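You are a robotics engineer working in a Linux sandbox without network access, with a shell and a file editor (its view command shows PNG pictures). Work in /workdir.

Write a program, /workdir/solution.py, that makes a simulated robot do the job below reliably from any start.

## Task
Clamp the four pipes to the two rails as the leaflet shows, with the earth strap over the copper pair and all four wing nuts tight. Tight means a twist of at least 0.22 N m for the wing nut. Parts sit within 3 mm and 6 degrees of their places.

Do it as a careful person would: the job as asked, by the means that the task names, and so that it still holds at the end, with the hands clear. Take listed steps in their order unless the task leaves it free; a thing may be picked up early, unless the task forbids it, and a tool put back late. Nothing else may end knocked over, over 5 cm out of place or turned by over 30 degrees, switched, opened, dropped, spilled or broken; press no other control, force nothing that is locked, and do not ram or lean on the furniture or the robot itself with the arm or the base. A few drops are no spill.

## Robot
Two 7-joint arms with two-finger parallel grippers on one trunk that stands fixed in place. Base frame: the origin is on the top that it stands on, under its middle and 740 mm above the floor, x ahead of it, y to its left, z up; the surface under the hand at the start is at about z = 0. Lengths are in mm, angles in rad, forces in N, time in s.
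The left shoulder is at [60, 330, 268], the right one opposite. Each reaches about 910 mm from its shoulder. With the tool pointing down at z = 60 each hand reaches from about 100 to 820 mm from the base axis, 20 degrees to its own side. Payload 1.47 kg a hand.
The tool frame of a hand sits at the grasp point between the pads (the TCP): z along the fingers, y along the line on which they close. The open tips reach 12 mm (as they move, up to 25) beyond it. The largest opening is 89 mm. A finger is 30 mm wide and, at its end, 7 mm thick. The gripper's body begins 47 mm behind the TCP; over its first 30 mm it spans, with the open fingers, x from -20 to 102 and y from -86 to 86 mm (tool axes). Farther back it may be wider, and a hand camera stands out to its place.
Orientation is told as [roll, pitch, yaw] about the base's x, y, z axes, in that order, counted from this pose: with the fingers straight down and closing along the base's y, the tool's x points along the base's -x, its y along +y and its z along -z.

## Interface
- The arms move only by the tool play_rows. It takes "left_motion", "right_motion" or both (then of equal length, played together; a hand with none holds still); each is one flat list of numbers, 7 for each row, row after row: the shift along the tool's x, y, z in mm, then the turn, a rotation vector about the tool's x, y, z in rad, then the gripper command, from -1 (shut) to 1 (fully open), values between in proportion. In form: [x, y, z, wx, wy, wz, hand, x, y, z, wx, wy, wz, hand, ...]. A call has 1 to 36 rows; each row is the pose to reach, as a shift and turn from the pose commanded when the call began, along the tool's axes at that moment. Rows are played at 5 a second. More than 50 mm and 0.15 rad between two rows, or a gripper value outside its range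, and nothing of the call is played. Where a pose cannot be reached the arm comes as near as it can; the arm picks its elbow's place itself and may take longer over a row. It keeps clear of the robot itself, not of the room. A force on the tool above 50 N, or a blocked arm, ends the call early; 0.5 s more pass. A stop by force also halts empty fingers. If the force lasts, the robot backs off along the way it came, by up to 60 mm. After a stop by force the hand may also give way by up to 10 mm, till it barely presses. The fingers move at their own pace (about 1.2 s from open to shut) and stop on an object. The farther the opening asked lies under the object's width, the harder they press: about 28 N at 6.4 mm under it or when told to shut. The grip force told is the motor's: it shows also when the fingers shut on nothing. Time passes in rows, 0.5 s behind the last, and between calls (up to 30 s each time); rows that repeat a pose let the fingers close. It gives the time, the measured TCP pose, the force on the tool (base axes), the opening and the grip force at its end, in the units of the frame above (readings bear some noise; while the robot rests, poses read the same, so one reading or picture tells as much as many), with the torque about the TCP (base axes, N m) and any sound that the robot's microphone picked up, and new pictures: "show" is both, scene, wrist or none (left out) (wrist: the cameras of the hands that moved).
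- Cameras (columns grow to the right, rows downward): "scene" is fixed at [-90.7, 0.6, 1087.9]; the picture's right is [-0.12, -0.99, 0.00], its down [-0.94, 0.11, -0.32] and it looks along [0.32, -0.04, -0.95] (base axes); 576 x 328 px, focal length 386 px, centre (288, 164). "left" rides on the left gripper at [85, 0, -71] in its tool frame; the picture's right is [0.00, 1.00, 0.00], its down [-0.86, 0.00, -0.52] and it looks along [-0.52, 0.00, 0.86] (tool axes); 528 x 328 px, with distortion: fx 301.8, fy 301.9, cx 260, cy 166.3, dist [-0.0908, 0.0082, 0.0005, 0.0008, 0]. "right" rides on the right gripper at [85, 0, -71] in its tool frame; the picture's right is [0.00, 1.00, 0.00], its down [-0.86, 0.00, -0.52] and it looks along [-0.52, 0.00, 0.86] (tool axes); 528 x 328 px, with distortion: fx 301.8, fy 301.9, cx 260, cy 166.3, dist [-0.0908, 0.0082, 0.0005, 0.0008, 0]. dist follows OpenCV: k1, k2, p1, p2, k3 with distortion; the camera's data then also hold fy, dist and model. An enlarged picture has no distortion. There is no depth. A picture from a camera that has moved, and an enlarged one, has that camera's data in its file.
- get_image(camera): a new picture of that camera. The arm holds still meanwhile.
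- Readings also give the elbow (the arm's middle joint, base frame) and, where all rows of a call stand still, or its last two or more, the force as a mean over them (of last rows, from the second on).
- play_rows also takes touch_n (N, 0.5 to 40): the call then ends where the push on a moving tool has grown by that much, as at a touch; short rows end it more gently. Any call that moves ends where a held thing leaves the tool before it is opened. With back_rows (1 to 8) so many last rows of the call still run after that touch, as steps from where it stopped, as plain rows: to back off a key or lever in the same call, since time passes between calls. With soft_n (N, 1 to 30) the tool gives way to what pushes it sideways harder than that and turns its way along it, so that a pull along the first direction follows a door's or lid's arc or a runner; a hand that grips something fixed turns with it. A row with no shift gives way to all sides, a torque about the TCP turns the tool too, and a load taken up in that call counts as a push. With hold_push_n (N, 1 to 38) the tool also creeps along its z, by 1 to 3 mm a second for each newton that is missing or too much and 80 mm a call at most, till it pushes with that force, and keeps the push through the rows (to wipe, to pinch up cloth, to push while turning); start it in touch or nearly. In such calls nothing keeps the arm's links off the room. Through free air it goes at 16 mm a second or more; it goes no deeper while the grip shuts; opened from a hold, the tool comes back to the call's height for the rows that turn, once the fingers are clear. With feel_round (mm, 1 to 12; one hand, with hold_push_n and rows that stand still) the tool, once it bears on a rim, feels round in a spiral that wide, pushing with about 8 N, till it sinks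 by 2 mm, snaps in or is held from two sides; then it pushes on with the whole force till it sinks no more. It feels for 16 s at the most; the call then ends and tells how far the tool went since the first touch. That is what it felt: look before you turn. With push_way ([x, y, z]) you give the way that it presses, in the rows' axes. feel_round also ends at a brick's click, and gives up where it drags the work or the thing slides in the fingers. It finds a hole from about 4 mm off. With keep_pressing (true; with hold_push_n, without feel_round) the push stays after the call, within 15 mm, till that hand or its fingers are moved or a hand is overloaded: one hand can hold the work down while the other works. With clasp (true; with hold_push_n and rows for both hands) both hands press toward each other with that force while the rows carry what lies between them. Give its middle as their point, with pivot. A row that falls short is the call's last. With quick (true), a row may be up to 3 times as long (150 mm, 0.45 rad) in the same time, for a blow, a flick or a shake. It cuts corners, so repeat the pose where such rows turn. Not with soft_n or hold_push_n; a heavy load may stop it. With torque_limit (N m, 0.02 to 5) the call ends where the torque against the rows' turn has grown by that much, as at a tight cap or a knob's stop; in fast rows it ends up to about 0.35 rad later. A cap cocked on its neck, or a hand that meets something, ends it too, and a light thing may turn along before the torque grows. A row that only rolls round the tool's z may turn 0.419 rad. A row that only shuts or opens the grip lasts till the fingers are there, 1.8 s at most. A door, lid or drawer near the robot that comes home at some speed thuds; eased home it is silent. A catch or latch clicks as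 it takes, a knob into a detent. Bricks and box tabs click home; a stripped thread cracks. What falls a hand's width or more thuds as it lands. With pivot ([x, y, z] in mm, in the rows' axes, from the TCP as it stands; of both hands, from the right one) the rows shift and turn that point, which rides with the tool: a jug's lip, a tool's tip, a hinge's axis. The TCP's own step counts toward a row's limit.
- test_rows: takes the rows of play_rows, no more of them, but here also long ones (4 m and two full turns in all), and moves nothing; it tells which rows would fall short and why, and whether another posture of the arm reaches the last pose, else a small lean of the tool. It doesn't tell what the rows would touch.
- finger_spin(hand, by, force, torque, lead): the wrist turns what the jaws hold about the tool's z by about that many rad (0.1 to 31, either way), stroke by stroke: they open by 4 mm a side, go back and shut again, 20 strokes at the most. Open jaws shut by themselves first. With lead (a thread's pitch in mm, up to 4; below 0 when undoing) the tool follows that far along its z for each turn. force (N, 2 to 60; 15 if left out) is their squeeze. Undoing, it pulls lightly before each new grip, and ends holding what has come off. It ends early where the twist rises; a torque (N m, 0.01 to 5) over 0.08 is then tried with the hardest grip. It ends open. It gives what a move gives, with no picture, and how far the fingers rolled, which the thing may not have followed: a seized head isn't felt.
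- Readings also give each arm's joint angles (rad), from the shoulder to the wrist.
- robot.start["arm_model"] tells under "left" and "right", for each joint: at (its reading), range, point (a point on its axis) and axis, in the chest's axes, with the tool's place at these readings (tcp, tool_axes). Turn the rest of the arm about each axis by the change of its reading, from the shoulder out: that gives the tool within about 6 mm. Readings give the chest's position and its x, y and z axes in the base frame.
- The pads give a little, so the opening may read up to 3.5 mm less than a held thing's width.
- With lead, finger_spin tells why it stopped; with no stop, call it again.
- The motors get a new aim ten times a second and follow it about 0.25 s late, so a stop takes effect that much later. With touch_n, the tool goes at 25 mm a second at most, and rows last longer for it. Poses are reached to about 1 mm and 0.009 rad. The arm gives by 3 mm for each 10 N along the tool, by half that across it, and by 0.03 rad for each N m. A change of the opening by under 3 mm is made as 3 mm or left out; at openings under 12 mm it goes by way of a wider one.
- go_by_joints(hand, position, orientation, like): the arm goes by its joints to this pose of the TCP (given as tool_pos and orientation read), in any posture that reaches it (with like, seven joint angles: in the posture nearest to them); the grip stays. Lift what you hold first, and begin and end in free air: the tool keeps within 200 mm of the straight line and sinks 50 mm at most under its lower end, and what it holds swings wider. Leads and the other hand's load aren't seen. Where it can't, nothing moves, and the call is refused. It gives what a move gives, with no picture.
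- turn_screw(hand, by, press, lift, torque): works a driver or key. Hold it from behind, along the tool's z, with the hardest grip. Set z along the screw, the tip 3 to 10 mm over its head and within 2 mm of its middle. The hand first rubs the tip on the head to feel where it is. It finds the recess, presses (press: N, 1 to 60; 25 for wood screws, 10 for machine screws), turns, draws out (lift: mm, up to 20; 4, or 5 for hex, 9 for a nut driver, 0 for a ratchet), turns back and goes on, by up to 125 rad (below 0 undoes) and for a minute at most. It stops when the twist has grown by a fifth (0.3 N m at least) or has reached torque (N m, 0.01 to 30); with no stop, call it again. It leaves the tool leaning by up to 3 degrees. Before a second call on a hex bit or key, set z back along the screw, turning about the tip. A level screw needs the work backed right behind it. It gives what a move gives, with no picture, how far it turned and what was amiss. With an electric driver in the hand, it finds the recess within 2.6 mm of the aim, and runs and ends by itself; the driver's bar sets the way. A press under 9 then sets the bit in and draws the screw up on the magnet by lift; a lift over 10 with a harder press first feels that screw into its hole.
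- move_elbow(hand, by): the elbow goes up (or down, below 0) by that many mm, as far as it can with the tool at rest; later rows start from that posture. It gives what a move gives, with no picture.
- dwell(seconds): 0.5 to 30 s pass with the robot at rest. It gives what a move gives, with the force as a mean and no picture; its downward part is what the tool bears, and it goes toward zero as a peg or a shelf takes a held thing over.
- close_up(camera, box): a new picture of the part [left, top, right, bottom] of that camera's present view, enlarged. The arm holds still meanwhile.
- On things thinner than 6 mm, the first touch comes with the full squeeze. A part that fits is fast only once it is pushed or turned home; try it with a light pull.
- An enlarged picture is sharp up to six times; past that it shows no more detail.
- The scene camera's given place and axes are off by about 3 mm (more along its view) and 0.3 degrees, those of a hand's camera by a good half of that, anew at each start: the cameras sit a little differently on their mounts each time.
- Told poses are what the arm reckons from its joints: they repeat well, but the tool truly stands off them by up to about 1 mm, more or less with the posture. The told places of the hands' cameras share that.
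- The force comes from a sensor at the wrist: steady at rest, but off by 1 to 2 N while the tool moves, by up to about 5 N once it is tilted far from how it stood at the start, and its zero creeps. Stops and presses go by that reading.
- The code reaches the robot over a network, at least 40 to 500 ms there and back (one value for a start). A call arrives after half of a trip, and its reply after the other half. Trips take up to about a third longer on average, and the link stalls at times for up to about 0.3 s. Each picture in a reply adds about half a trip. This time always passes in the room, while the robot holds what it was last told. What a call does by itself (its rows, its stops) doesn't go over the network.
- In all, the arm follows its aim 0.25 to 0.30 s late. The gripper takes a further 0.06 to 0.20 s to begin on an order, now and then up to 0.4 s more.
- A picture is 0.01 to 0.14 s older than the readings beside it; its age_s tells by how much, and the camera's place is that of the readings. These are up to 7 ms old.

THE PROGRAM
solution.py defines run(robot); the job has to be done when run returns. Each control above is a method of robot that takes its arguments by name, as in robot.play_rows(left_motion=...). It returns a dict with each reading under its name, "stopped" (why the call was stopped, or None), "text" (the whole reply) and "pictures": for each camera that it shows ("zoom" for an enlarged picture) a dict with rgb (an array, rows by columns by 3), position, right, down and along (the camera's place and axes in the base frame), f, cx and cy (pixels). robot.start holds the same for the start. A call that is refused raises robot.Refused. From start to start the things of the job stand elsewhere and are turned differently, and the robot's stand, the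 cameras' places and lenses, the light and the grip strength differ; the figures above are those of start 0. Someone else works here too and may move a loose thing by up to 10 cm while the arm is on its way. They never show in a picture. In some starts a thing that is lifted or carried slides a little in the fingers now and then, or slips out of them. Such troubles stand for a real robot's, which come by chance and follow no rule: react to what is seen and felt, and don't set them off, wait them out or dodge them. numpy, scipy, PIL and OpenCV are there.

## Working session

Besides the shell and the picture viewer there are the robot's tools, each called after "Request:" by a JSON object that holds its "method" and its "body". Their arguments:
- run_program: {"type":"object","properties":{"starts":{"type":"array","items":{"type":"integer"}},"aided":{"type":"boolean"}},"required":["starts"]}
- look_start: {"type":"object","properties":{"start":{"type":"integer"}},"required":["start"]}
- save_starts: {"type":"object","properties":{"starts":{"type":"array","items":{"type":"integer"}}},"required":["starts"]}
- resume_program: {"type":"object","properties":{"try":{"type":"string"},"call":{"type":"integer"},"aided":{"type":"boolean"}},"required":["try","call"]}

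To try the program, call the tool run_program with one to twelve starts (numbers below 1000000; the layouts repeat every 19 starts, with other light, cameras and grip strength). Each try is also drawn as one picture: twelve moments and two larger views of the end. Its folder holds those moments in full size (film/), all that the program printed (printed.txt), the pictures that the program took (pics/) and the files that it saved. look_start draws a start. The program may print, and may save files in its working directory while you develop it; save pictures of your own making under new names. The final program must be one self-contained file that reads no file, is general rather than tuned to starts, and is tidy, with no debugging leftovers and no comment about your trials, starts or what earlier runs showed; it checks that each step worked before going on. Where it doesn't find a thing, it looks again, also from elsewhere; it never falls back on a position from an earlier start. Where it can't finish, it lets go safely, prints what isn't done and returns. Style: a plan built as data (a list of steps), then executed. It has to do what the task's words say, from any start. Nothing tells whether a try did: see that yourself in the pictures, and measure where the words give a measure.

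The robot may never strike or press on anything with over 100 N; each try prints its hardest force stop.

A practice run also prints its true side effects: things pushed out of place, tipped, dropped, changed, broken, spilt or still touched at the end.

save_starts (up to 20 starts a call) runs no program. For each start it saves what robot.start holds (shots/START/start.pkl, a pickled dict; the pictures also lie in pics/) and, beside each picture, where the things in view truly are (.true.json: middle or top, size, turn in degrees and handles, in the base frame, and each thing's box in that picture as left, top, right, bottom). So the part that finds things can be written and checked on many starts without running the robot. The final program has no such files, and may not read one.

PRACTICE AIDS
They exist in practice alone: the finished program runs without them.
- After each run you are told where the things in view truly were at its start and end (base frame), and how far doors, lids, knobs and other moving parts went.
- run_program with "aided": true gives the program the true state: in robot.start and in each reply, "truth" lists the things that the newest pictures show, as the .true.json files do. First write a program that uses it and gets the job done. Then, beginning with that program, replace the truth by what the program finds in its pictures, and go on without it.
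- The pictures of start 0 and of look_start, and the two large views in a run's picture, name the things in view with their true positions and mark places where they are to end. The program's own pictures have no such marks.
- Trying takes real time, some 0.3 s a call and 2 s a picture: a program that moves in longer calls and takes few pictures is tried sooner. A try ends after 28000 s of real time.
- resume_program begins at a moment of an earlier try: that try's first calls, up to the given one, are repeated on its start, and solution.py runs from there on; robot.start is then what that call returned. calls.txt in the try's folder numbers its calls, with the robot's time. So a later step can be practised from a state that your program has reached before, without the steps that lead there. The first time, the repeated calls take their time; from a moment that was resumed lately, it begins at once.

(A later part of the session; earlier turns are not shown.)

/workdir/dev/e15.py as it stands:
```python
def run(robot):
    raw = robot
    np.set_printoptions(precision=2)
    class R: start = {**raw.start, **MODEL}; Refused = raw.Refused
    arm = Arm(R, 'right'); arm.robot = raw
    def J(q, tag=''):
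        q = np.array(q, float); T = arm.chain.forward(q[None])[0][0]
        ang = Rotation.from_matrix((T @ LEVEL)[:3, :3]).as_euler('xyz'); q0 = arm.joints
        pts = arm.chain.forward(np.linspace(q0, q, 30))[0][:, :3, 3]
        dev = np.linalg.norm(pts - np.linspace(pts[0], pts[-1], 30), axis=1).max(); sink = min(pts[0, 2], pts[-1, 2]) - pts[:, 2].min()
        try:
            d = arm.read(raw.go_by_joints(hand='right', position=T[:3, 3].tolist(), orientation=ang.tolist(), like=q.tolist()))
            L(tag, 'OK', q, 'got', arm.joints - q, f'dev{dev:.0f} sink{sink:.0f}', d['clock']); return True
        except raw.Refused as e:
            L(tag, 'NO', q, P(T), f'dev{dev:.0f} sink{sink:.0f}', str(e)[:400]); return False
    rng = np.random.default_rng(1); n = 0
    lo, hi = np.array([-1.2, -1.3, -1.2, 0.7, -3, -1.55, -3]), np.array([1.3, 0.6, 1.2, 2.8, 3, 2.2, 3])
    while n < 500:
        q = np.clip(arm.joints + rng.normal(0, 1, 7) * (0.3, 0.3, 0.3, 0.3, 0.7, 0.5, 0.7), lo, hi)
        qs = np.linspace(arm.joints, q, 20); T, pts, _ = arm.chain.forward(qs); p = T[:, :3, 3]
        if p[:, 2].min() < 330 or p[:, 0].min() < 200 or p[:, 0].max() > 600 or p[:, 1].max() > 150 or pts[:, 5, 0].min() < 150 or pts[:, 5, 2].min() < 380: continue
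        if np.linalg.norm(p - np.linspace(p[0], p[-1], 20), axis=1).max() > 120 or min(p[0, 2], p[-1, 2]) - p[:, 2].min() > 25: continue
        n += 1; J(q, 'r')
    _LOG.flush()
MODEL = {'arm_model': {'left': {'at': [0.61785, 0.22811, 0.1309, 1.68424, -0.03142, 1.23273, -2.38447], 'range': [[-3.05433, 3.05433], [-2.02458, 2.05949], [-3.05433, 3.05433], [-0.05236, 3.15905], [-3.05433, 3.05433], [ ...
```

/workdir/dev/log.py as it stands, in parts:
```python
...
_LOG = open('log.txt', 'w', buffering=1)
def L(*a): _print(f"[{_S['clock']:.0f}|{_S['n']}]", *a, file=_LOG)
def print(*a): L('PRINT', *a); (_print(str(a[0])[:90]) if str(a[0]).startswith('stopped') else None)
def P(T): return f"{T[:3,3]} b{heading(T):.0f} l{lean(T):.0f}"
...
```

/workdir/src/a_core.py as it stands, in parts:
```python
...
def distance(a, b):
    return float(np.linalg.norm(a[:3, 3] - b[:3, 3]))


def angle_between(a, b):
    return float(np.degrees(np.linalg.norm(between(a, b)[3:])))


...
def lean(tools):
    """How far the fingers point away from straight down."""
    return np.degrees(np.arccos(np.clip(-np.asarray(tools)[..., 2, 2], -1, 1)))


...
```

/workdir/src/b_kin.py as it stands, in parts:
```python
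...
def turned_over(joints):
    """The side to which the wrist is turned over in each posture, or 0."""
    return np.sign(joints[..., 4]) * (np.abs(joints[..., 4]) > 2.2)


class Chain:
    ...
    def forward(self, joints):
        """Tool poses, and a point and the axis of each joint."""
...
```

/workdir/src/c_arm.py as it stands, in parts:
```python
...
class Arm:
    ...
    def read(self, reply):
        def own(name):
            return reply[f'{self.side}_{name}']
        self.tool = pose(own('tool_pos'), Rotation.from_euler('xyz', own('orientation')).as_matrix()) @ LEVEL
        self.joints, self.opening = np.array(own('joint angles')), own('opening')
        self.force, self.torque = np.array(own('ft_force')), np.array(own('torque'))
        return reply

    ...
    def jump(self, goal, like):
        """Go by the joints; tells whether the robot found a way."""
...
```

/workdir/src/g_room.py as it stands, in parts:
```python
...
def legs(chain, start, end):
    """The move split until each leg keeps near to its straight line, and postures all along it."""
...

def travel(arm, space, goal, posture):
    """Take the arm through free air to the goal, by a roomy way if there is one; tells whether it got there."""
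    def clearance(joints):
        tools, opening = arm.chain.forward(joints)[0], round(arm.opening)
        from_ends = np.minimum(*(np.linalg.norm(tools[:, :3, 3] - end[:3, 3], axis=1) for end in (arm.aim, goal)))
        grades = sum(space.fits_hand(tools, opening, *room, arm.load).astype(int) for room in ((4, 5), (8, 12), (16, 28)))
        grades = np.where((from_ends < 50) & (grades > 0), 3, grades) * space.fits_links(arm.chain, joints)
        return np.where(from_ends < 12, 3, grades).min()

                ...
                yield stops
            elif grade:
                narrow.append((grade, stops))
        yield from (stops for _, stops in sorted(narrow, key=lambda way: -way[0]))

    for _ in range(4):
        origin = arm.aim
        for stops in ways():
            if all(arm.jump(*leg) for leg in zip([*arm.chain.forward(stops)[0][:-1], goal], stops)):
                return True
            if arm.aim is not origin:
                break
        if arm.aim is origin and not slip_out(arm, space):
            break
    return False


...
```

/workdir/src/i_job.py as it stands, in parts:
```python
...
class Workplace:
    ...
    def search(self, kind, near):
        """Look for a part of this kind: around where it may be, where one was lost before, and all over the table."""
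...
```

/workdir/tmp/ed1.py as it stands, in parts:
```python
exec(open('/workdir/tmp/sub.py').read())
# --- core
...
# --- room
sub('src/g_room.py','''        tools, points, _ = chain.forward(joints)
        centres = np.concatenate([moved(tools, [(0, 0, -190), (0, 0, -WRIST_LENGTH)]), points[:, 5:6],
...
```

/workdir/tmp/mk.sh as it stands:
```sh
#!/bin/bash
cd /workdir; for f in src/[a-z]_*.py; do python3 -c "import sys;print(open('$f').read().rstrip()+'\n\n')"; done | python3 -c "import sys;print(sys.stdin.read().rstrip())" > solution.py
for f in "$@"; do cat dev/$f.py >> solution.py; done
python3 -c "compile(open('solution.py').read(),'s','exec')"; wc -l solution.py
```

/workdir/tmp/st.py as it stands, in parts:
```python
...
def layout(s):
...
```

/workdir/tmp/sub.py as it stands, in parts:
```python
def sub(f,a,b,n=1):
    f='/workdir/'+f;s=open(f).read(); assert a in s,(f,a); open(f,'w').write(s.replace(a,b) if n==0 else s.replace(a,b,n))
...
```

```bash
cd /workdir/tmp; cat > t1.py <<'E'
from st import *
import re
place,plan=layout(0); ch=place.arms[1].chain
rows=[]
for l in open('../runs/044_start0/log.txt'):
    m=re.search(r'\] (\S+) (OK|NO) \[([^\]]*)\]',l)
    if m:
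        q=np.array(m[3].split(),float); T,pts,dirs=ch.forward(q[None])
        J=np.concatenate([np.cross(dirs,T[:,None,:3,3]-pts)/200,dirs],2)[0]
        s=np.linalg.svd(J)[1]
        g=re.search(r'got \[([^\]]*)\]',l); e=np.abs(np.array(g[1].split(),float)).max() if g else 0
        rows.append((m[2]=='NO',s[-1],np.min(np.minimum(q-ch.limits[:,0],ch.limits[:,1]-q)),T[0,2,3],lean(T[0]),e,*q))
R=np.array(rows)
np.set_printoptions(precision=2)
for name,i,bins in (('smin',1,[0,.05,.1,.15,.2,.25,.3,.4,.5,1]),('lim',2,[0,.1,.2,.4,.8,3]),('z',3,[0,400,500,600,700,800,900,1200]),('lean',4,[0,30,50,70,90,110,130,180]),('q3',8,[-1.3,-1,-.6,-.3,.3,.6,1,1.3]),('q4',9,[0,.8,1.2,1.6,2,2.4,3]),('q5',10,[-3.1,-2,-1,0,1,2,2.9,3.1]),('q6',11,[-1.6,-1.3,-.8,-.3,.3,.8,1.5,2.3])):
    print(name,[(f'{a}',int(R[(R[:,i]>=a)&(R[:,i]<b),0].sum()),int(((R[:,i]>=a)&(R[:,i]<b)).sum())) for a,b in zip(bins,bins[1:])])
print(np.sort(R[:,5])[-30:])
E
python3 t1.py
```

```text
smin [('0', 10, 23), ('0.05', 17, 72), ('0.1', 20, 71), ('0.15', 5, 61), ('0.2', 7, 66), ('0.25', 4, 46), ('0.3', 6, 85), ('0.4', 2, 49), ('0.5', 3, 27)]
lim [('0', 17, 120), ('0.1', 10, 82), ('0.2', 5, 51), ('0.4', 22, 129), ('0.8', 20, 118)]
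z [('0', 2, 49), ('400', 6, 93), ('500', 12, 62), ('600', 9, 69), ('700', 6, 71), ('800', 12, 57), ('900', 27, 99)]
lean [('0', 2, 31), ('30', 1, 51), ('50', 7, 84), ('70', 9, 86), ('90', 14, 88), ('110', 19, 75), ('130', 22, 85)]
q3 [('-1.3', 18, 82), ('-1', 14, 67), ('-0.6', 6, 41), ('-0.3', 12, 120), ('0.3', 10, 80), ('0.6', 8, 72), ('1', 6, 38)]
q4 [('0', 21, 89), ('0.8', 19, 100), ('1.2', 12, 131), ('1.6', 12, 117), ('2', 8, 44), ('2.4', 2, 19)]
q5 [('-3.1', 1, 21), ('-2', 5, 16), ('-1', 4, 38), ('0', 18, 82), ('1', 28, 136), ('2', 11, 141), ('2.9', 7, 66)]
q6 [('-1.6', 11, 113), ('-1.3', 14, 92), ('-0.8', 18, 89), ('-0.3', 17, 66), ('0.3', 7, 42), ('0.8', 4, 43), ('1.5', 3, 55)]
[0.19 0.2  0.2  0.2  0.2  0.21 0.21 0.21 0.21 0.21 0.22 0.23 0.23 0.24 0.25 0.25 0.27 0.27 0.27 0.29 0.29 0.29 0.31 0.32 0.36 1.28 1.45 1.65 1.71 2.06]
```

```bash
cd /workdir; python3 - <<'E'
s=open('dev/e15.py').read()
a=s.index("    rng = np.random"); b=s.index("    _LOG.flush()")
s=s[:a]+'''    rng = np.random.default_rng(1)
    J([1.0, -0.4, -0.3, 2.0, 2.85, -0.9, -1.2], 'init')
    for n in range(60):
        q2, q4, q6 = [(-0.5, 2.3, 0.5), (-0.3, 2.1, 0.5), (-0.6, 2.2, 0.5), (-0.4, 2.4, 0.6), (0.3, 1.7, 0.5), (-0.5, 2.3, 0.35)][n % 6]
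        q1, q7, side = rng.uniform(-0.9, 0.6), rng.uniform(-2.9, 2.9), np.sign(arm.joints[4]) if abs(arm.joints[4]) > 2 else 1
        side2 = rng.choice((-1, 1))
        for tag, q in (('B', [q1, q2, 0, q4, 2.85 * side, -q6, q7]), ('BA', [q1, q2, 0, q4, 0, q6, q7]), ('AB', [q1, q2, 0, q4, 2.85 * side2, -q6, q7])):
            J(q, f'{n % 6}{tag}')
'''+s[b:]
s=s.replace("L(tag, 'OK', q,", "L(tag, 'OK', q, P(T),")
open('dev/e15.py','w').write(s)
E
tmp/mk.sh log e15
```

```text
2296 solution.py
```

Request:
{"method": "resume_program", "body": {"try": "042_start0", "call": 171}}

```text
start 0: the program ran to its end; ended at 381 s after 181 calls; force stops 0; side effects: pc lower3 is still touched; picture: runs/045_start0/film.png
truly, at the start (base frame, mm): small clamp saddle middle [145.0, -122.0, 11.0], turned 8.0 degrees; small clamp top middle [332.0, -246.0, 11.0], turned 52.0 degrees; hot copper pipe middle [340.0, 203.0, 17.0], turned -90.0 degrees; small clamp saddle middle [230.0, -254.0, 11.0], turned 99.0 degrees; small clamp top middle [41.0, -119.0, 11.0], turned 77.0 degrees; cold copper pipe middle [340.0, 253.0, 17.0], turned -90.0 degrees; large clamp saddle middle [177.0, -467.0, 14.0], turned 122.0 degrees; large clamp top middle [374.0, -441.0, 13.0], turned -74.0 degrees; waste pipe middle [340.0, 308.0, 22.0], turned -90.0 degrees; large clamp saddle middle [248.0, -374.0, 14.0], turned -88.0 degrees; large clamp top middle [442.0, -229.0, 13.0], turned 57.0 degrees; waste pipe middle [340.0, 369.0, 22.0], turned -90.0 degrees; earth strap middle [180.0, 234.0, 10.0], turned -71.0 degrees; wing nut middle [421.0, 158.0, 7.0], turned -168.0 degrees; wing nut middle [451.0, 27.0, 7.0], turned 34.0 degrees; wing nut middle [29.0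, -238.0, 7.0], turned 116.0 degrees
truly, at the end (base frame, mm): small clamp saddle middle [275.0, 51.0, 32.0], turned -90.0 degrees; small clamp top middle [332.0, -246.0, 11.0], turned 52.0 degrees; hot copper pipe middle [340.0, 203.0, 17.0], turned -90.0 degrees; small clamp saddle middle [405.0, 51.0, 32.0], turned 90.0 degrees; small clamp top middle [41.0, -119.0, 11.0], turned 77.0 degrees; cold copper pipe middle [340.0, 253.0, 17.0], turned -90.0 degrees; large clamp saddle middle [275.0, -65.0, 35.0], turned -90.0 degrees; large clamp top middle [374.0, -441.0, 13.0], turned -74.0 degrees; waste pipe middle [340.0, 308.0, 22.0], turned -90.0 degrees; large clamp saddle middle [494.0, -427.0, 344.0], turned -74.0 degrees; large clamp top middle [442.0, -229.0, 13.0], turned 57.0 degrees; waste pipe middle [340.0, 369.0, 22.0], turned -90.0 degrees; earth strap middle [180.0, 234.0, 10.0], turned -71.0 degrees; wing nut middle [421.0, 158.0, 7.0], turned -168.0 degrees; wing nut middle [451.0, 27.0, 7.0], turned 34.0 degrees; wing nut middle [29.0, -238.0, 7.0], turned 116.0 degrees
```

```bash
cd /workdir; awk '{print $2,$3}' runs/045_start0/log.txt | sort | uniq -c | tr '\n' ';'; echo; head -20 runs/045_start0/log.txt | cut -c1-200; grep " NO " runs/045_start0/log.txt | cut -c9-120 | head -30
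```

```text
      7 0AB NO;      3 0AB OK;      4 0B NO;      6 0B OK;     10 0BA NO;      4 1AB NO;      6 1AB OK;      1 1B NO;      9 1B OK;     10 1BA NO;      7 2AB NO;      3 2AB OK;      5 2B NO;      5 2B OK;     10 2BA NO;      7 3AB NO;      3 3AB OK;      4 3B NO;      6 3B OK;     10 3BA NO;      6 4AB NO;      4 4AB OK;      3 4B NO;      7 4B OK;     10 4BA NO;      6 5AB NO;      4 5AB OK;      4 5B NO;      6 5B OK;     10 5BA NO;      1 init OK;
[0|0] init OK [ 1.   -0.4  -0.3   2.    2.85 -0.9  -1.2 ] [ 390.62 -148.63  377.92] b-65 l37 got [ 0.03 -0.   -0.02 -0.   -0.02 -0.    0.01] dev16 sink0 241.5
[0|0] 0B NO [-0.13 -0.5   0.    2.3   2.85 -0.5   2.61] [ 441.55 -434.44  334.31] b45 l50 dev30 sink0 it found no way there; nothing moved
[0|0] 0BA NO [-0.13 -0.5   0.    2.3   0.    0.5   2.61] [ 547.26 -394.88  440.12] b-146 l48 dev196 sink0 it found no way there; nothing moved
[0|0] 0AB NO [-0.13 -0.5   0.    2.3  -2.85 -0.5   2.61] [ 455.59 -328.97  334.32] b16 l50 dev432 sink0 it found no way there; nothing moved
[0|0] 1B OK [ 0.52 -0.3   0.    2.1   2.85 -0.5  -1.09] [ 476.45 -151.51  347.45] b-74 l50 got [ 0.06 -0.   -0.04  0.   -0.04 -0.01  0.03] dev5 sink0 243.4
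[0|0] 1BA NO [ 0.52 -0.3   0.    2.1   0.    0.5  -1.09] [536.1  -55.6  453.25] b101 l48 dev138 sink0 it found no way there; nothing moved
[0|0] 1AB NO [ 0.52 -0.3   0.    2.1  -2.85 -0.5  -1.09] [423.31 -59.33 347.42] b-86 l50 dev362 sink0 it found no way there; nothing moved
[0|0] 2B NO [-0.27 -0.6   0.    2.2   2.85 -0.5   1.9 ] [ 429.65 -485.44  424.36] b66 l61 dev37 sink0 it found no way there; nothing moved
[0|0] 2BA NO [-0.27 -0.6   0.    2.2   0.    0.5   1.9 ] [ 517.49 -454.19  547.89] b-115 l60 dev150 sink0 it found no way there; nothing moved
[0|0] 2AB NO [-0.27 -0.6   0.    2.2  -2.85 -0.5   1.9 ] [ 457.52 -382.75  424.38] b63 l61 dev367 sink0 it found no way there; nothing moved
[0|0] 3B OK [-0.08 -0.4   0.    2.4   2.85 -0.6  -2.74] [ 398.29 -413.93  243.24] b-15 l33 got [ 0.1  -0.   -0.06  0.01 -0.08 -0.01  0.09] dev28 sink0 247.0
[0|0] 3BA NO [-0.08 -0.4   0.    2.4   0.    0.6  -2.74] [ 529.07 -365.56  313.86] b149 l31 dev158 sink0 it found no way there; nothing moved
[0|0] 3AB NO [-0.08 -0.4   0.    2.4  -2.85 -0.6  -2.74] [ 407.07 -298.06  243.25] b-43 l33 dev394 sink0 it found no way there; nothing moved
[0|0] 4B NO [ 0.23  0.3   0.    1.7   2.85 -0.5   0.22] [ 627.62 -251.7   224.1 ] b-164 l38 dev26 sink0 it found no way there; nothing moved
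[0|0] 4BA NO [0.23 0.3  0.   1.7  0.   0.5  0.22] [ 731.01 -172.76  308.06] b-3 l37 dev181 sink0 it found no way there; nothing moved
[0|0] 4AB NO [ 0.23  0.3   0.    1.7   2.85 -0.5   0.22] [ 627.62 -251.7   224.1 ] b-164 l38 dev26 sink0 it found no way there; nothing moved
[0|0] 5B OK [ 0.28 -0.5   0.    2.3   2.85 -0.35 -1.14] [ 479.01 -255.17  355.54] b-83 l58 got [ 0.03 -0.   -0.01  0.01 -0.06 -0.    0.07] dev15 sink0 250.4
[0|0] 5BA NO [ 0.28 -0.5   0.    2.3   0.    0.35 -1.14] [ 545.   -189.19  476.41] b92 l57 dev106 sink0 it found no way there; nothing moved
[0|0] 5AB NO [ 0.28 -0.5   0.    2.3  -2.85 -0.35 -1.14] [ 453.99 -169.    355.51] b-94 l58 dev304 sink0 it found no way there; nothing moved
[0|0] 0B OK [-0.22 -0.5   0.    2.3   2.85 -0.5  -2.12] [ 430.97 -467.41  334.33] b-72 l50 got [ 0.08 -0.   -0.04  0.01 -0.09 -0.01  0.09] dev15 sink0 252.9
 NO [-0.13 -0.5   0.    2.3   2.85 -0.5   2.61] [ 441.55 -434.44  334.31] b45 l50 dev30 sink0 it found no way th
A NO [-0.13 -0.5   0.    2.3   0.    0.5   2.61] [ 547.26 -394.88  440.12] b-146 l48 dev196 sink0 it found no wa
B NO [-0.13 -0.5   0.    2.3  -2.85 -0.5   2.61] [ 455.59 -328.97  334.32] b16 l50 dev432 sink0 it found no way 
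A NO [ 0.52 -0.3   0.    2.1   0.    0.5  -1.09] [536.1  -55.6  453.25] b101 l48 dev138 sink0 it found no way th
B NO [ 0.52 -0.3   0.    2.1  -2.85 -0.5  -1.09] [423.31 -59.33 347.42] b-86 l50 dev362 sink0 it found no way th
 NO [-0.27 -0.6   0.    2.2   2.85 -0.5   1.9 ] [ 429.65 -485.44  424.36] b66 l61 dev37 sink0 it found no way th
A NO [-0.27 -0.6   0.    2.2   0.    0.5   1.9 ] [ 517.49 -454.19  547.89] b-115 l60 dev150 sink0 it found no wa
B NO [-0.27 -0.6   0.    2.2  -2.85 -0.5   1.9 ] [ 457.52 -382.75  424.38] b63 l61 dev367 sink0 it found no way 
A NO [-0.08 -0.4   0.    2.4   0.    0.6  -2.74] [ 529.07 -365.56  313.86] b149 l31 dev158 sink0 it found no way
B NO [-0.08 -0.4   0.    2.4  -2.85 -0.6  -2.74] [ 407.07 -298.06  243.25] b-43 l33 dev394 sink0 it found no way
 NO [ 0.23  0.3   0.    1.7   2.85 -0.5   0.22] [ 627.62 -251.7   224.1 ] b-164 l38 dev26 sink0 it found no way 
A NO [0.23 0.3  0.   1.7  0.   0.5  0.22] [ 731.01 -172.76  308.06] b-3 l37 dev181 sink0 it found no way there; 
B NO [ 0.23  0.3   0.    1.7   2.85 -0.5   0.22] [ 627.62 -251.7   224.1 ] b-164 l38 dev26 sink0 it found no way
A NO [ 0.28 -0.5   0.    2.3   0.    0.35 -1.14] [ 545.   -189.19  476.41] b92 l57 dev106 sink0 it found no way 
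B NO [ 0.28 -0.5   0.    2.3  -2.85 -0.35 -1.14] [ 453.99 -169.    355.51] b-94 l58 dev304 sink0 it found no way
A NO [-0.22 -0.5   0.    2.3   0.    0.5  -2.12] [ 539.73 -437.14  440.11] b100 l48 dev137 sink0 it found no way
B NO [-0.22 -0.5   0.    2.3  -2.85 -0.5  -2.12] [ 454.16 -363.58  334.32] b-86 l50 dev361 sink0 it found no way
A NO [-0.59 -0.3   0.    2.1   0.    0.5  -1.38] [ 515.16 -637.86  453.25] b49 l48 dev137 sink0 it found no way 
B NO [-0.59 -0.3   0.    2.1  -2.85 -0.5  -1.38] [ 462.45 -538.08  347.43] b-136 l50 dev361 sink0 it found no wa
A NO [ 0.23 -0.6   0.    2.2   0.    0.5  -1.27] [ 522.04 -224.02  547.87] b94 l60 dev138 sink0 it found no way 
B NO [ 0.23 -0.6   0.    2.2  -2.85 -0.5  -1.27] [ 435.54 -189.38  424.38] b-88 l61 dev363 sink0 it found no way
 NO [ 0.57 -0.4   0.    2.4   2.85 -0.6   2.68] [ 380.55 -193.21  243.23] b75 l33 dev17 sink0 it found no way th
A NO [ 0.57 -0.4   0.    2.4   0.    0.6   2.68] [455.83 -75.82 313.87] b-117 l31 dev160 sink0 it found no way t
B NO [ 0.57 -0.4   0.    2.4  -2.85 -0.6   2.68] [317.75 -95.44 243.24] b48 l33 dev382 sink0 it found no way the
A NO [0.19 0.3  0.   1.7  0.   0.5  0.24] [ 737.16 -201.8   308.06] b-6 l37 dev139 sink0 it found no way there; 
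 NO [-0.66 -0.5   0.    2.3   2.85 -0.35  2.73] [ 367.16 -624.59  355.53] b16 l58 dev62 sink0 it found no way th
A NO [-0.66 -0.5   0.    2.3   0.    0.35  2.73] [ 459.25 -639.22  476.4 ] b-179 l57 dev174 sink0 it found no wa
B NO [-0.66 -0.5   0.    2.3  -2.85 -0.35  2.73] [ 422.11 -553.66  355.54] b-23 l58 dev367 sink0 it found no way
 NO [-0.13 -0.5   0.    2.3   2.85 -0.5  -2.23] [ 442.21 -432.05  334.33] b-60 l50 dev29 sink0 it found no way t
A NO [-0.13 -0.5   0.    2.3   0.    0.5  -2.23] [ 547.66 -391.73  440.1 ] b110 l48 dev160 sink0 it found no way
```

```bash
cd /workdir/tmp; cat > t1.py <<'E'
from st import *
import re
cur=None; out=[]
for l in open('../runs/045_start0/log.txt'):
    m=re.search(r'\] (\S+) (OK|NO) \[([^\]]*)\]',l)
    if m:
        q=np.array(m[3].split(),float)
        if cur is not None and m[1][1:]=='B': out.append((round(q[6]-cur[6],2),q[6],m[2],m[1]))
        if m[2]=='OK': cur=q
for o in sorted(out,key=lambda o:abs(o[0])): print(*o,end=' | ')
E
python3 t1.py
```

```text
-0.03 1.89 OK 4B | -0.07 -0.07 OK 2B | -0.08 1.97 OK 5B | 0.11 -1.09 OK 1B | 0.11 -1.27 OK 2B | 0.11 0.04 OK 3B | -0.18 1.67 OK 2B | -0.32 1.92 OK 3B | 0.39 2.06 OK 4B | 0.42 0.66 OK 1B | 0.46 -0.26 OK 5B | 0.49 1.01 OK 0B | -0.56 0.0 OK 1B | -0.58 1.31 OK 3B | 0.65 0.25 OK 0B | 0.74 -1.38 OK 1B | 0.74 2.69 OK 3B | -0.85 -2.04 OK 5B | -0.98 -2.12 OK 0B | -0.99 -2.48 OK 2B | 1.18 -1.08 OK 3B | 1.23 2.24 OK 1B | -1.23 -1.19 OK 4B | 1.39 2.05 OK 4B | 1.51 0.24 OK 4B | 1.52 0.44 NO 4B | 1.6 -1.14 OK 5B | 1.64 0.56 OK 0B | -1.65 -2.74 OK 3B | -1.71 -0.4 OK 4B | -1.74 -1.49 OK 1B | 1.76 -0.72 OK 4B | 1.79 1.85 OK 1B | -1.91 0.06 OK 0B | -1.96 -2.26 OK 2B | 2.11 1.95 OK 1B | -2.17 0.52 OK 5B | 2.2 1.8 NO 5B | -2.22 -0.16 OK 5B | 2.23 1.97 OK 0B | -2.27 -0.3 OK 1B | -2.47 -2.23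 NO 0B | 2.49 2.73 NO 5B | -2.7 -2.86 NO 0B | 2.77 1.69 NO 5B | -2.79 -0.1 NO 4B | -2.95 -1.06 NO 5B | 2.96 0.22 NO 4B | 2.99 1.9 NO 2B | -3.2 -2.54 NO 3B | -3.27 -1.38 NO 1B | -3.33 -2.67 NO 2B | -3.46 -1.79 NO 3B | -3.6 -1.65 NO 2B | 3.63 1.15 NO 3B | -3.72 -1.48 NO 2B | -3.75 -1.86 NO 0B | 3.81 2.61 NO 0B | 3.95 2.68 NO 3B | -4.18 -2.29 NO 2B | 
```

```bash
cd /workdir/tmp; cat > t1.py <<'E'
from st import *
import re
place,plan=layout(0); ch=place.arms[1].chain
rows=[];cur=None
for l in open('../runs/044_start0/log.txt'):
    m=re.search(r'\] (\S+) (OK|NO) \[([^\]]*)\]',l)
    if m:
        q=np.array(m[3].split(),float); T,pts,dirs=ch.forward(q[None])
        J=np.concatenate([np.cross(dirs,T[:,None,:3,3]-pts)/200,dirs],2)[0]
        s=np.linalg.svd(J)[1]
        g=re.search(r'got \[([^\]]*)\]',l); e=np.array(g[1].split(),float) if g else np.zeros(7)
        if cur is not None:
            T0=ch.forward(cur[None])[0][0]
            rows.append((m[2]=='NO',s[-1],np.abs(q-cur).max(),angle_between(T0,T[0]),distance(T0,T[0]),np.abs(e).max(),np.linalg.norm(q-cur)))
        if g: cur=q+e
R=np.array(rows)
np.set_printoptions(precision=2)
for name,i,bins in (('dq',2,[0,.3,.5,.7,.9,1.2,1.5,3]),('ang',3,[0,20,40,60,80,100,180]),('dist',4,[0,100,200,300,400,500,900]),('norm',6,[0,.5,.8,1.1,1.4,1.7,2,4])):
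    print(name,[(f'{a}',int(R[(R[:,i]>=a)&(R[:,i]<b),0].sum()),int(((R[:,i]>=a)&(R[:,i]<b)).sum()),round(float(np.median(R[(R[:,i]>=a)&(R[:,i]<b)&(R[:,0]==0),5])),2)) for a,b in zip(bins,bins[1:])])
E
python3 t1.py
```

```text
dq [('0', 0, 13, 0.03), ('0.3', 1, 85, 0.05), ('0.5', 6, 147, 0.05), ('0.7', 27, 105, 0.04), ('0.9', 21, 106, 0.05), ('1.2', 10, 28, 0.03), ('1.5', 9, 15, 0.07)]
ang [('0', 1, 31, 0.05), ('20', 7, 141, 0.04), ('40', 13, 138, 0.04), ('60', 22, 103, 0.04), ('80', 17, 60, 0.05), ('100', 14, 26, 0.05)]
dist [('0', 9, 55, 0.05), ('100', 15, 162, 0.04), ('200', 24, 157, 0.04), ('300', 15, 75, 0.04), ('400', 7, 34, 0.04), ('500', 4, 16, 0.06)]
norm [('0', 0, 20, 0.03), ('0.5', 1, 123, 0.05), ('0.8', 17, 160, 0.04), ('1.1', 27, 126, 0.04), ('1.4', 15, 45, 0.05), ('1.7', 7, 14, 0.06), ('2', 7, 11, 0.05)]
```

```bash
cd /workdir; cat src/h_grasp.py
```

```text
# ---------------------------------------------------------------------------------------------
# Choosing grasps and places to put things down
# ---------------------------------------------------------------------------------------------


@dataclass(eq=False)
class Grip:
    """A way to pinch a part, in the part's axes.

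    The finger tips go as far as bite below its top; at least overlap of the pads must bear on it.
    A touchy grip suffers more when the hand leans.
    """
    across: tuple
    width: float
    bite: float
    overlap: float
    spare: float = 16
    slides: tuple = (0,)
    centre: tuple = None
    cost: float = 0.0
    touchy: float = 1.0

    @property
    def opening(self):
        return min(FULL_OPENING, self.width + self.spare)


def block_grips(kind, bite):
    length, width, height = kind.shape.high - kind.shape.low
    grips = [Grip((0, 1, 0), width, bite, 7, slides=(0, 16, -16)), Grip((0, 0, 1), height, 14, 7)]
    return grips + [Grip((1, 0, 0), length, bite, 7, cost=2.5)] * int(length < 80)


def pipe_grips(radius):
    return [Grip((0, 1, 0), 2 * radius, radius + 6, 5, spare=9, slides=(0, 20, -20))]


WING_FLATS = Grip((0, 1, 0), 4, 9.5, 7, spare=20)
WING_TIPS = Grip((1, 0, 0), 39, 17, 2.5, spare=9, slides=(0, 7, -7), centre=(0, 0, 19.5), touchy=2.7)
FINGER_BACK, FINGER_EDGES = (Grip((0, 1, 0), width, 17, 0, spare=0) for width in (0, 15))
GRIPS = {
    SMALL_SADDLE: block_grips(SMALL_SADDLE, 14), LARGE_SADDLE: block_grips(LARGE_SADDLE, 16),
    SMALL_TOP: block_grips(SMALL_TOP, 9.5), LARGE_TOP: block_grips(LARGE_TOP, 10),
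    HOT_PIPE: pipe_grips(11), COLD_PIPE: pipe_grips(11), WASTE_PIPE: pipe_grips(16),
    STRAP: [Grip((0, 1, 0), 22, 13, 7, slides=(0, 10, -10)), Grip((0, 0, 1), 10, 13, 7, centre=(0, 0, 15))],
    NUT: [WING_FLATS, WING_TIPS, Grip((0, 0, 1), 21, 17, 2, spare=10, slides=(0, 5, -5), cost=10),
          *(Grip((side * 0.66, 0, -0.75), 31.7, 17, 2, 9, (0, 7, -7), (-side * 3.3, 0, 11.2), 6) for side in (1, -1))]}
PITCHES, ROLLS = (0, 10, -10, 20, -20, 30, -30, 45, -45), (0, 10, -10, 20, -20)
PUSHERS = [*product([FINGER_BACK], (90, -90), (0, -15)), *product([FINGER_EDGES], (0, 180), (0, 15, 30))]
PUSH_GAP, PUSH_LOSS = 5, 15
LOOK_RAY = np.array([-np.sin(np.radians(25)), 0, np.cos(np.radians(25))])


@dataclass(eq=False)
class Grasp:
    """The tool's pose at a part, and either the part's pose in the shut fingers or the way it is pushed."""
    grip: Grip
    tool: np.ndarray
    held: np.ndarray
    cost: float
    push: tuple = (0, 0, 0)
    arm: Arm = None
    posture: np.ndarray = None
    direct: bool = False

    @property
    def before(self):
        return self.tool @ shift(z=-self.grip.bite - 18)

    @property
    def path(self):
        poses = self.arm.aim, self.before, self.tool, shift(*self.push) @ self.tool
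        return [step for start, goal in zip(poses, poses[1:]) for step in self.arm.line(goal, start=start)]


@dataclass(eq=False)
class Load:
    """What a hand holds, with its pose in the tool."""
    kind: Kind
    place: np.ndarray
    grip: Grip


def plain_hold(kind):
    """A part as it lies in the fingers when it was taken upright, from straight above."""
    grip = GRIPS[kind][0]
    return Load(kind, inverse(downward((0, 0, kind.shape.high[2] - grip.bite + tip_length(grip.width)), 0)), grip)


def look_pose(tool, shape, place):
    """A tool pose, turned like the given one, from which the camera has the whole part in view."""
    seen = CAMERA[:3, 3] + max(190, 2.7 * shape.radius) * LOOK_RAY
    return pose(moved(place, shape.middle) - tool[:3, :3] @ seen, tool[:3, :3])


def overlaps(tools, part, grip):
    """How far the pads reach over the part, on the side where it is least."""
    points = part.kind.shape.points
    centre = part.kind.shape.middle if grip.centre is None else grip.centre
    depths = []
    for side in (1, -1):
        touched = points[side * (points - centre) @ grip.across > grip.width / 2 - 1.2]
        local = moved(np.linalg.inv(tools) @ part.place, touched)
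        depths.append(np.where(np.abs(local[..., 0]) < 14.5, tip_length(grip.width) - local[..., 2], -9).max(1))
    return np.minimum(*depths)


def grasps(space, part):
    """The grasps at which the hand has room, whichever arm takes them."""
    top, found = moved(part.place, part.kind.shape.corners)[:, 2].max(), []
    for grip in GRIPS[part.kind]:
        across = part.place[:3, :3] @ grip.across
        if abs(across[2]) > 0.45:
            continue
        x, y, _ = moved(part.place, part.kind.shape.middle if grip.centre is None else grip.centre)
        pivot = shift(x, y, top - grip.bite / 2) @ turn('z', np.degrees(np.arctan2(across[1], across[0])) + 90)
        choices = list(product((0, 180), grip.slides, PITCHES, ROLLS))
        deep = shift(z=grip.bite / 2 - tip_length(grip.width))
        square, tools = (np.array([
            pivot @ turn('z', flip) @ shift(slide) @ turn('x', roll * leaning) @ downward((0, 0, 0), 0, pitch) @ deep
            for flip, slide, pitch, roll in choices]) for leaning in (0, 1))
        costs = grip.cost + np.abs(choices) @ (0, 1 / 14, grip.touchy / 12, grip.touchy / 2.5)
        best = np.full(len(choices), np.inf)
        lifts = np.zeros(len(choices))
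        for margin, tightness in ((4, 0), (2, 1), (0, 7)):
            lift = np.maximum(0, 0.8 - space.headroom(tools, finger_points(grip.opening, grip.width), margin))
            lifted = np.array([raised(tool, height) for tool, height in zip(tools, lift)])
            overlap = overlaps(lifted, part, grip)
            cost = np.where(overlap >= grip.overlap, costs + tightness + 3 * grip.overlap / overlap.clip(1), np.inf)
            lifts, best = np.where(cost < best, lift, lifts), np.minimum(cost, best)
        found += [Grasp(grip, raised(tools[i], lifts[i]), inverse(raised(square[i], lifts[i])) @ part.place, best[i])
                  for i in np.flatnonzero(np.isfinite(best))]
    return found


def awkwardness(space, arms, outlines):
    """A cost for how hard a part is to take from each of these places, given as the corners of the part."""
    middles = outlines.mean(1)
    cramped = sum(cost * (space.ground(outlines, margin).max(1) > height)
                  for margin, height, cost in ((8, 0, 4), (18, 0, 3), (30, 20, 3), (60, 40, 3)))
    radii = np.min([[arm.radius(middle) for middle in middles] for arm in arms], 0)
    return (cramped + np.interp(radii, (100, 150, 200, 260, 560, 700), (16, 7, 3, 0, 0, 6))
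            + np.interp(middles[:, 0], (0, 120), (8, 0)))


def push_cost(part):
    """The least that it costs to push a part and then to take it."""
    return 8 if part.place[2, 2] > 0.9 else 13 if part.kind is NUT else 21


def pushes(space, arms, part):
    """Strokes of the fingers that slide a part along the table to where it is easier to take."""
    corners = moved(part.place, part.kind.shape.points[::2])
    bottom, top = corners[:, 2].min(), corners[:, 2].max()
    lengths, found = np.arange(0, 191, 10), []
    for bearing in heading(part.place) + np.arange(0, 360, 15):
        frame = shift(*part.middle[:2]) @ turn('z', bearing)
        slides = lengths[:, None] * frame[:3, 0]
        sunk = (space.ground(corners + slides[:, None]) > corners[:, 2] + 1).mean(1)
        free = np.cumprod(sunk < sunk[0] + 0.02) > 0
        awkward = awkwardness(space, arms, corners + np.maximum(0, lengths - PUSH_LOSS)[:, None, None] * frame[:3, 0])
        costs = push_cost(part) + awkward + 10 * (awkward > awkward[0] - 3) + lengths / 150
        costs = np.where(lengths < 50, np.inf, costs)[free]
        rear = moved(inverse(frame), corners)[:, 0].min()
        for (grip, flip, ahead), aside in product(PUSHERS, range(-45, 46, 15)) if free.sum() > 5 else ():
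            axes, tips = turn('y', ahead) @ turn('x', aside) @ downward((0, 0, 0), flip), finger_points(*[grip.width] * 2)
            x, y, z = moved(axes, tips).T
            front, side = x[z < z.min() + top - bottom + 3].max(), y[z < z.min() + 7].mean()
            tool = frame @ shift(rear - PUSH_GAP - front, -side, bottom + 1.5 - z.min()) @ axes
            path = np.array([shift(*slide) @ tool for slide in slides[free]])
            lifts = np.maximum.accumulate(np.maximum(0, 1.5 - space.headroom(path, tips, 2)))
            able = (lifts < 0.3 * (top - bottom)) & (space.headroom(path, body_points(grip.width), 6) > 3)
            totals = np.where(np.cumprod(able), costs + lifts / 2 + (ahead / 17) ** 2 + abs(aside) / 10, np.inf)
            i = totals.argmin()
            if np.isfinite(totals[i]):
                found.append(Grasp(grip, raised(tool, lifts[i]), None, totals[i], slides[i] + PUSH_GAP * frame[:3, 0]))
    return found


def strain(arm, joints, opening):
    """A cost for postures that are far folded or stretched, near the end of the wrist's roll, or near a column."""
    wrists = moved(arm.chain.forward(joints)[0], [(0, 0, -WRIST_LENGTH)])[:, 0]
    radii = np.linalg.norm(wrists[:, :2] - arm.chain.shoulder[:2], axis=1)
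    return (np.interp(radii, (190, 260, 560, 700), (1.5, 0, 0, 2)) + np.interp(abs(joints[:, 6]), (1.6, 3), (0, 1))
            + np.interp(self_gaps(arm.chain, joints, opening), (-3, 6, 40), (3, 1, 0)) + abs(turned_over(joints)))


def within_reach(arm, space, part, options):
    """Those of the grasps that this arm can look at and come to, with the arm's strain in their cost."""
    kept = []
    for grip in {option.grip for option in options}:
        some = [option for option in options if option.grip is grip]
        tools = np.array([option.tool for option in some])
        looks = np.array([look_pose(tool, part.kind.shape, part.place) for tool in tools])
        joints, able = space.reach(arm, tools, grip.opening, 0, 0.5)
        for back in (12, 30, 55):
            able &= space.fits_hand(tools @ shift(z=-back), grip.opening, 0, 0.5)
        able[able] = space.reach(arm, looks[able], grip.opening, 6, 8, joints[able])[1]
        if some[0].held is None:
            ends = np.array([shift(*option.push) @ option.tool for option in some])
            able[able] = space.reach(arm, ends[able], grip.opening, 0, 0.5, joints[able])[1]
        costs = strain(arm, joints, grip.opening)
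        kept += [replace(some[i], arm=arm, posture=joints[i], cost=some[i].cost + costs[i]) for i in np.flatnonzero(able)]
    return kept


def righting(kind, place):
    """Turns in which a part may be put down, each with a cost for how far from upright that leaves it.

    A nut may be let go tipped: it falls onto its base by itself.
    """
    as_it_is = pose(axes=place[:3, :3])
    if kind is NUT:
        return [*((turn('x', side * tip), max(0, tip - 30) / 5) for tip in (0, 24, 28, 32, 36, 40) for side in (1, -1)),
                (as_it_is, 8)]
    on_end = [(turn('y', side * 90), 8) for side in (1, -1) if abs(place[2, 0]) < 0.7 and kind.rests is BLOCK_RESTS]
    return [(np.eye(4), 0), *on_end, (as_it_is, 16)]


def set_down_pose(load, rest):
    """The tool's pose when the load touches z = 0 in this turn, with its middle over the origin."""
    place = rest @ shift(*-load.kind.shape.middle)
    return raised(place, -moved(place, load.kind.shape.corners)[:, 2].min()) @ inverse(load.place)


def fits_on_table(tool, grip):
    return (lean(tool) < 73 and moved(tool, body_points(grip.opening))[:, 2].min() > 3
            and moved(tool, finger_points(grip.opening, grip.width))[:, 2].min() > -0.5)


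def ways_down(load, place):
    """Tool poses that put a load, which was taken in this pose, on the table at the origin; with their costs."""
    ways = [(cost, set_down_pose(load, rest)) for rest, cost in righting(load.kind, place)]
    return [(cost + max(0, lean(tool) - 45) / 30, tool) for cost, tool in ways if fits_on_table(tool, load.grip)]


def set_down_poses(arm, space, tool, user):
    """That tool pose at free spots which the user arm reaches well, the best first."""
    load = arm.load
    spots = lattice((160, 560), span(720, arm.chain.shoulder[1]), (0, 0), 40)
    spots = spots[(space.ground(spots, load.kind.shape.radius + 36) == 0) & (np.abs(spots[:, 1]) < 1000)]
    costs = np.array([np.interp(user.radius(spot), (150, 300, 520, 700), (9, 0, 0, 4))
                      + np.interp(arm.radius(spot), (150, 300, 520, 700), (5, 0, 0, 2))
                      + np.interp(spot[0], (160, 320), (3, 0))
                      + np.linalg.norm(spot - arm.aim[:3, 3]) / 400 for spot in spots])
    best = np.argsort(costs)[:30]
    tools = np.array([shift(*spots[i]) @ turn('z', yaw) @ tool for i in best for yaw in range(0, 360, 30)])
    joints, able = space.reach(arm, [raised(tool, 6) for tool in tools], load.grip.opening, 12, 3)
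    costs = np.repeat(costs[best], 12) + strain(arm, joints, load.grip.opening) + np.abs(joints - arm.joints).sum(1) / 7
    return [tools[i] for i in np.argsort(costs) if able[i]]
```

```bash
cd /workdir; python3 - <<'E'
exec(open('/workdir/tmp/sub.py').read())
sub('src/g_room.py','''def travel(arm, space, goal, posture):''','''def follow(arm, stops, goal):
    """Go from posture to posture; tells whether the robot found its way.

    It finds odd postures only from near by, so the way to them, and any way it has refused, is cut into short legs.
    """
    for count, stop in enumerate(stops, 1):
        origin, start, end = arm.aim, arm.joints, goal if count == len(stops) else arm.chain.forward(stop[None])[0][0]
        short = np.linspace(start, stop, int(np.linalg.norm(stop - start) / 0.7) + 2)[1:]
        if (len(short) == 1 or max(abs(start[4]), abs(stop[4])) < 2) and arm.jump(end, stop):
            continue
        if arm.aim is not origin or len(short) == 1:
            return False
        refusals = 0
        for tool, joints in zip([*arm.chain.forward(short)[0][:-1], end], short):
            origin = arm.aim
            refusals = 0 if arm.jump(tool, joints) else refusals + 1 + (arm.aim is not origin or tool is end)
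            if refusals > 1:
                return False
    return True


def travel(arm, space, goal, posture):''')
sub('src/g_room.py','''            if all(arm.jump(*leg) for leg in zip([*arm.chain.forward(stops)[0][:-1], goal], stops)):
''','''            if follow(arm, stops, goal):
''')
sub('src/h_grasp.py',"+ abs(turned_over(joints)))","+ 2 * abs(turned_over(joints)))")
E
tmp/mk.sh log; tmp/lg.sh 042_start4 590 640 230 | head -20
```

```text
2291 solution.py
[914|591] l {'torque_limit': 0.15} [404.8 252.2 106.1] F [ 1.5 -0.5  0.5] Tz -0.01 w 4.0 q7 -1.798 
[926|593] l {'torque_limit': 0.15} [405.2 252.5 107.8] F [-0.9  3.5  3.2] Tz 0.03 w 4.0 q7 -1.785 
[938|595] l {'torque_limit': 0.15} [405.1 252.2 106.5] F [ 0.7 -0.3  0.5] Tz -0.03 w 4.0 q7 -1.785 
[950|597] l {'torque_limit': 0.15} [404.9 251.9 107.4] F [ 0.4 -0.9  0.5] Tz -0.12 w 4.0 q7 -1.691 ['st 23: the torque grew by the amount asked']
[960|602] l {'torque_limit': 0.15} [404.8 251.9 106.7] F [ 0.3 -0.4  0.9] Tz -0.11 w 4.0 q7 1.096 ['st 3: the torque grew by the amount asked']
[991|631]   nut [ 0.   0.  -0.4 -0.  -0.   1.4] 0.40 
[991|631] PRINT done: wing nut on the far small top tight
[995|633]    test left: row 1 (row 1: the arm would meet the robot's body; short by 55.0 mm and 0.436 rad; NOALT; it does with the tool turned by [-0.244, -0.105, 0.0] rad about the base axes)
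[995|634]    test left: row 1 (row 1: the arm would meet the robot's body; short by 26.0 mm and 0.192 rad; ALT)
[1003|637] inspect wing nut [189.5 447.8   6.7] moved [ 1.1 -0.9 -0. ] q0.93 up-0.19 
[1007|639] PICK wing nut left w 39 [177.3 443.   27.1] b-158 l10 cost 14.5 relay
[1010|640] l {'touch_n': 2} [177.5 443.3  25.5] F [0.  0.1 2. ] Tz -0.02 w 47.5 q7 0.501 ['st 8: touch']
```

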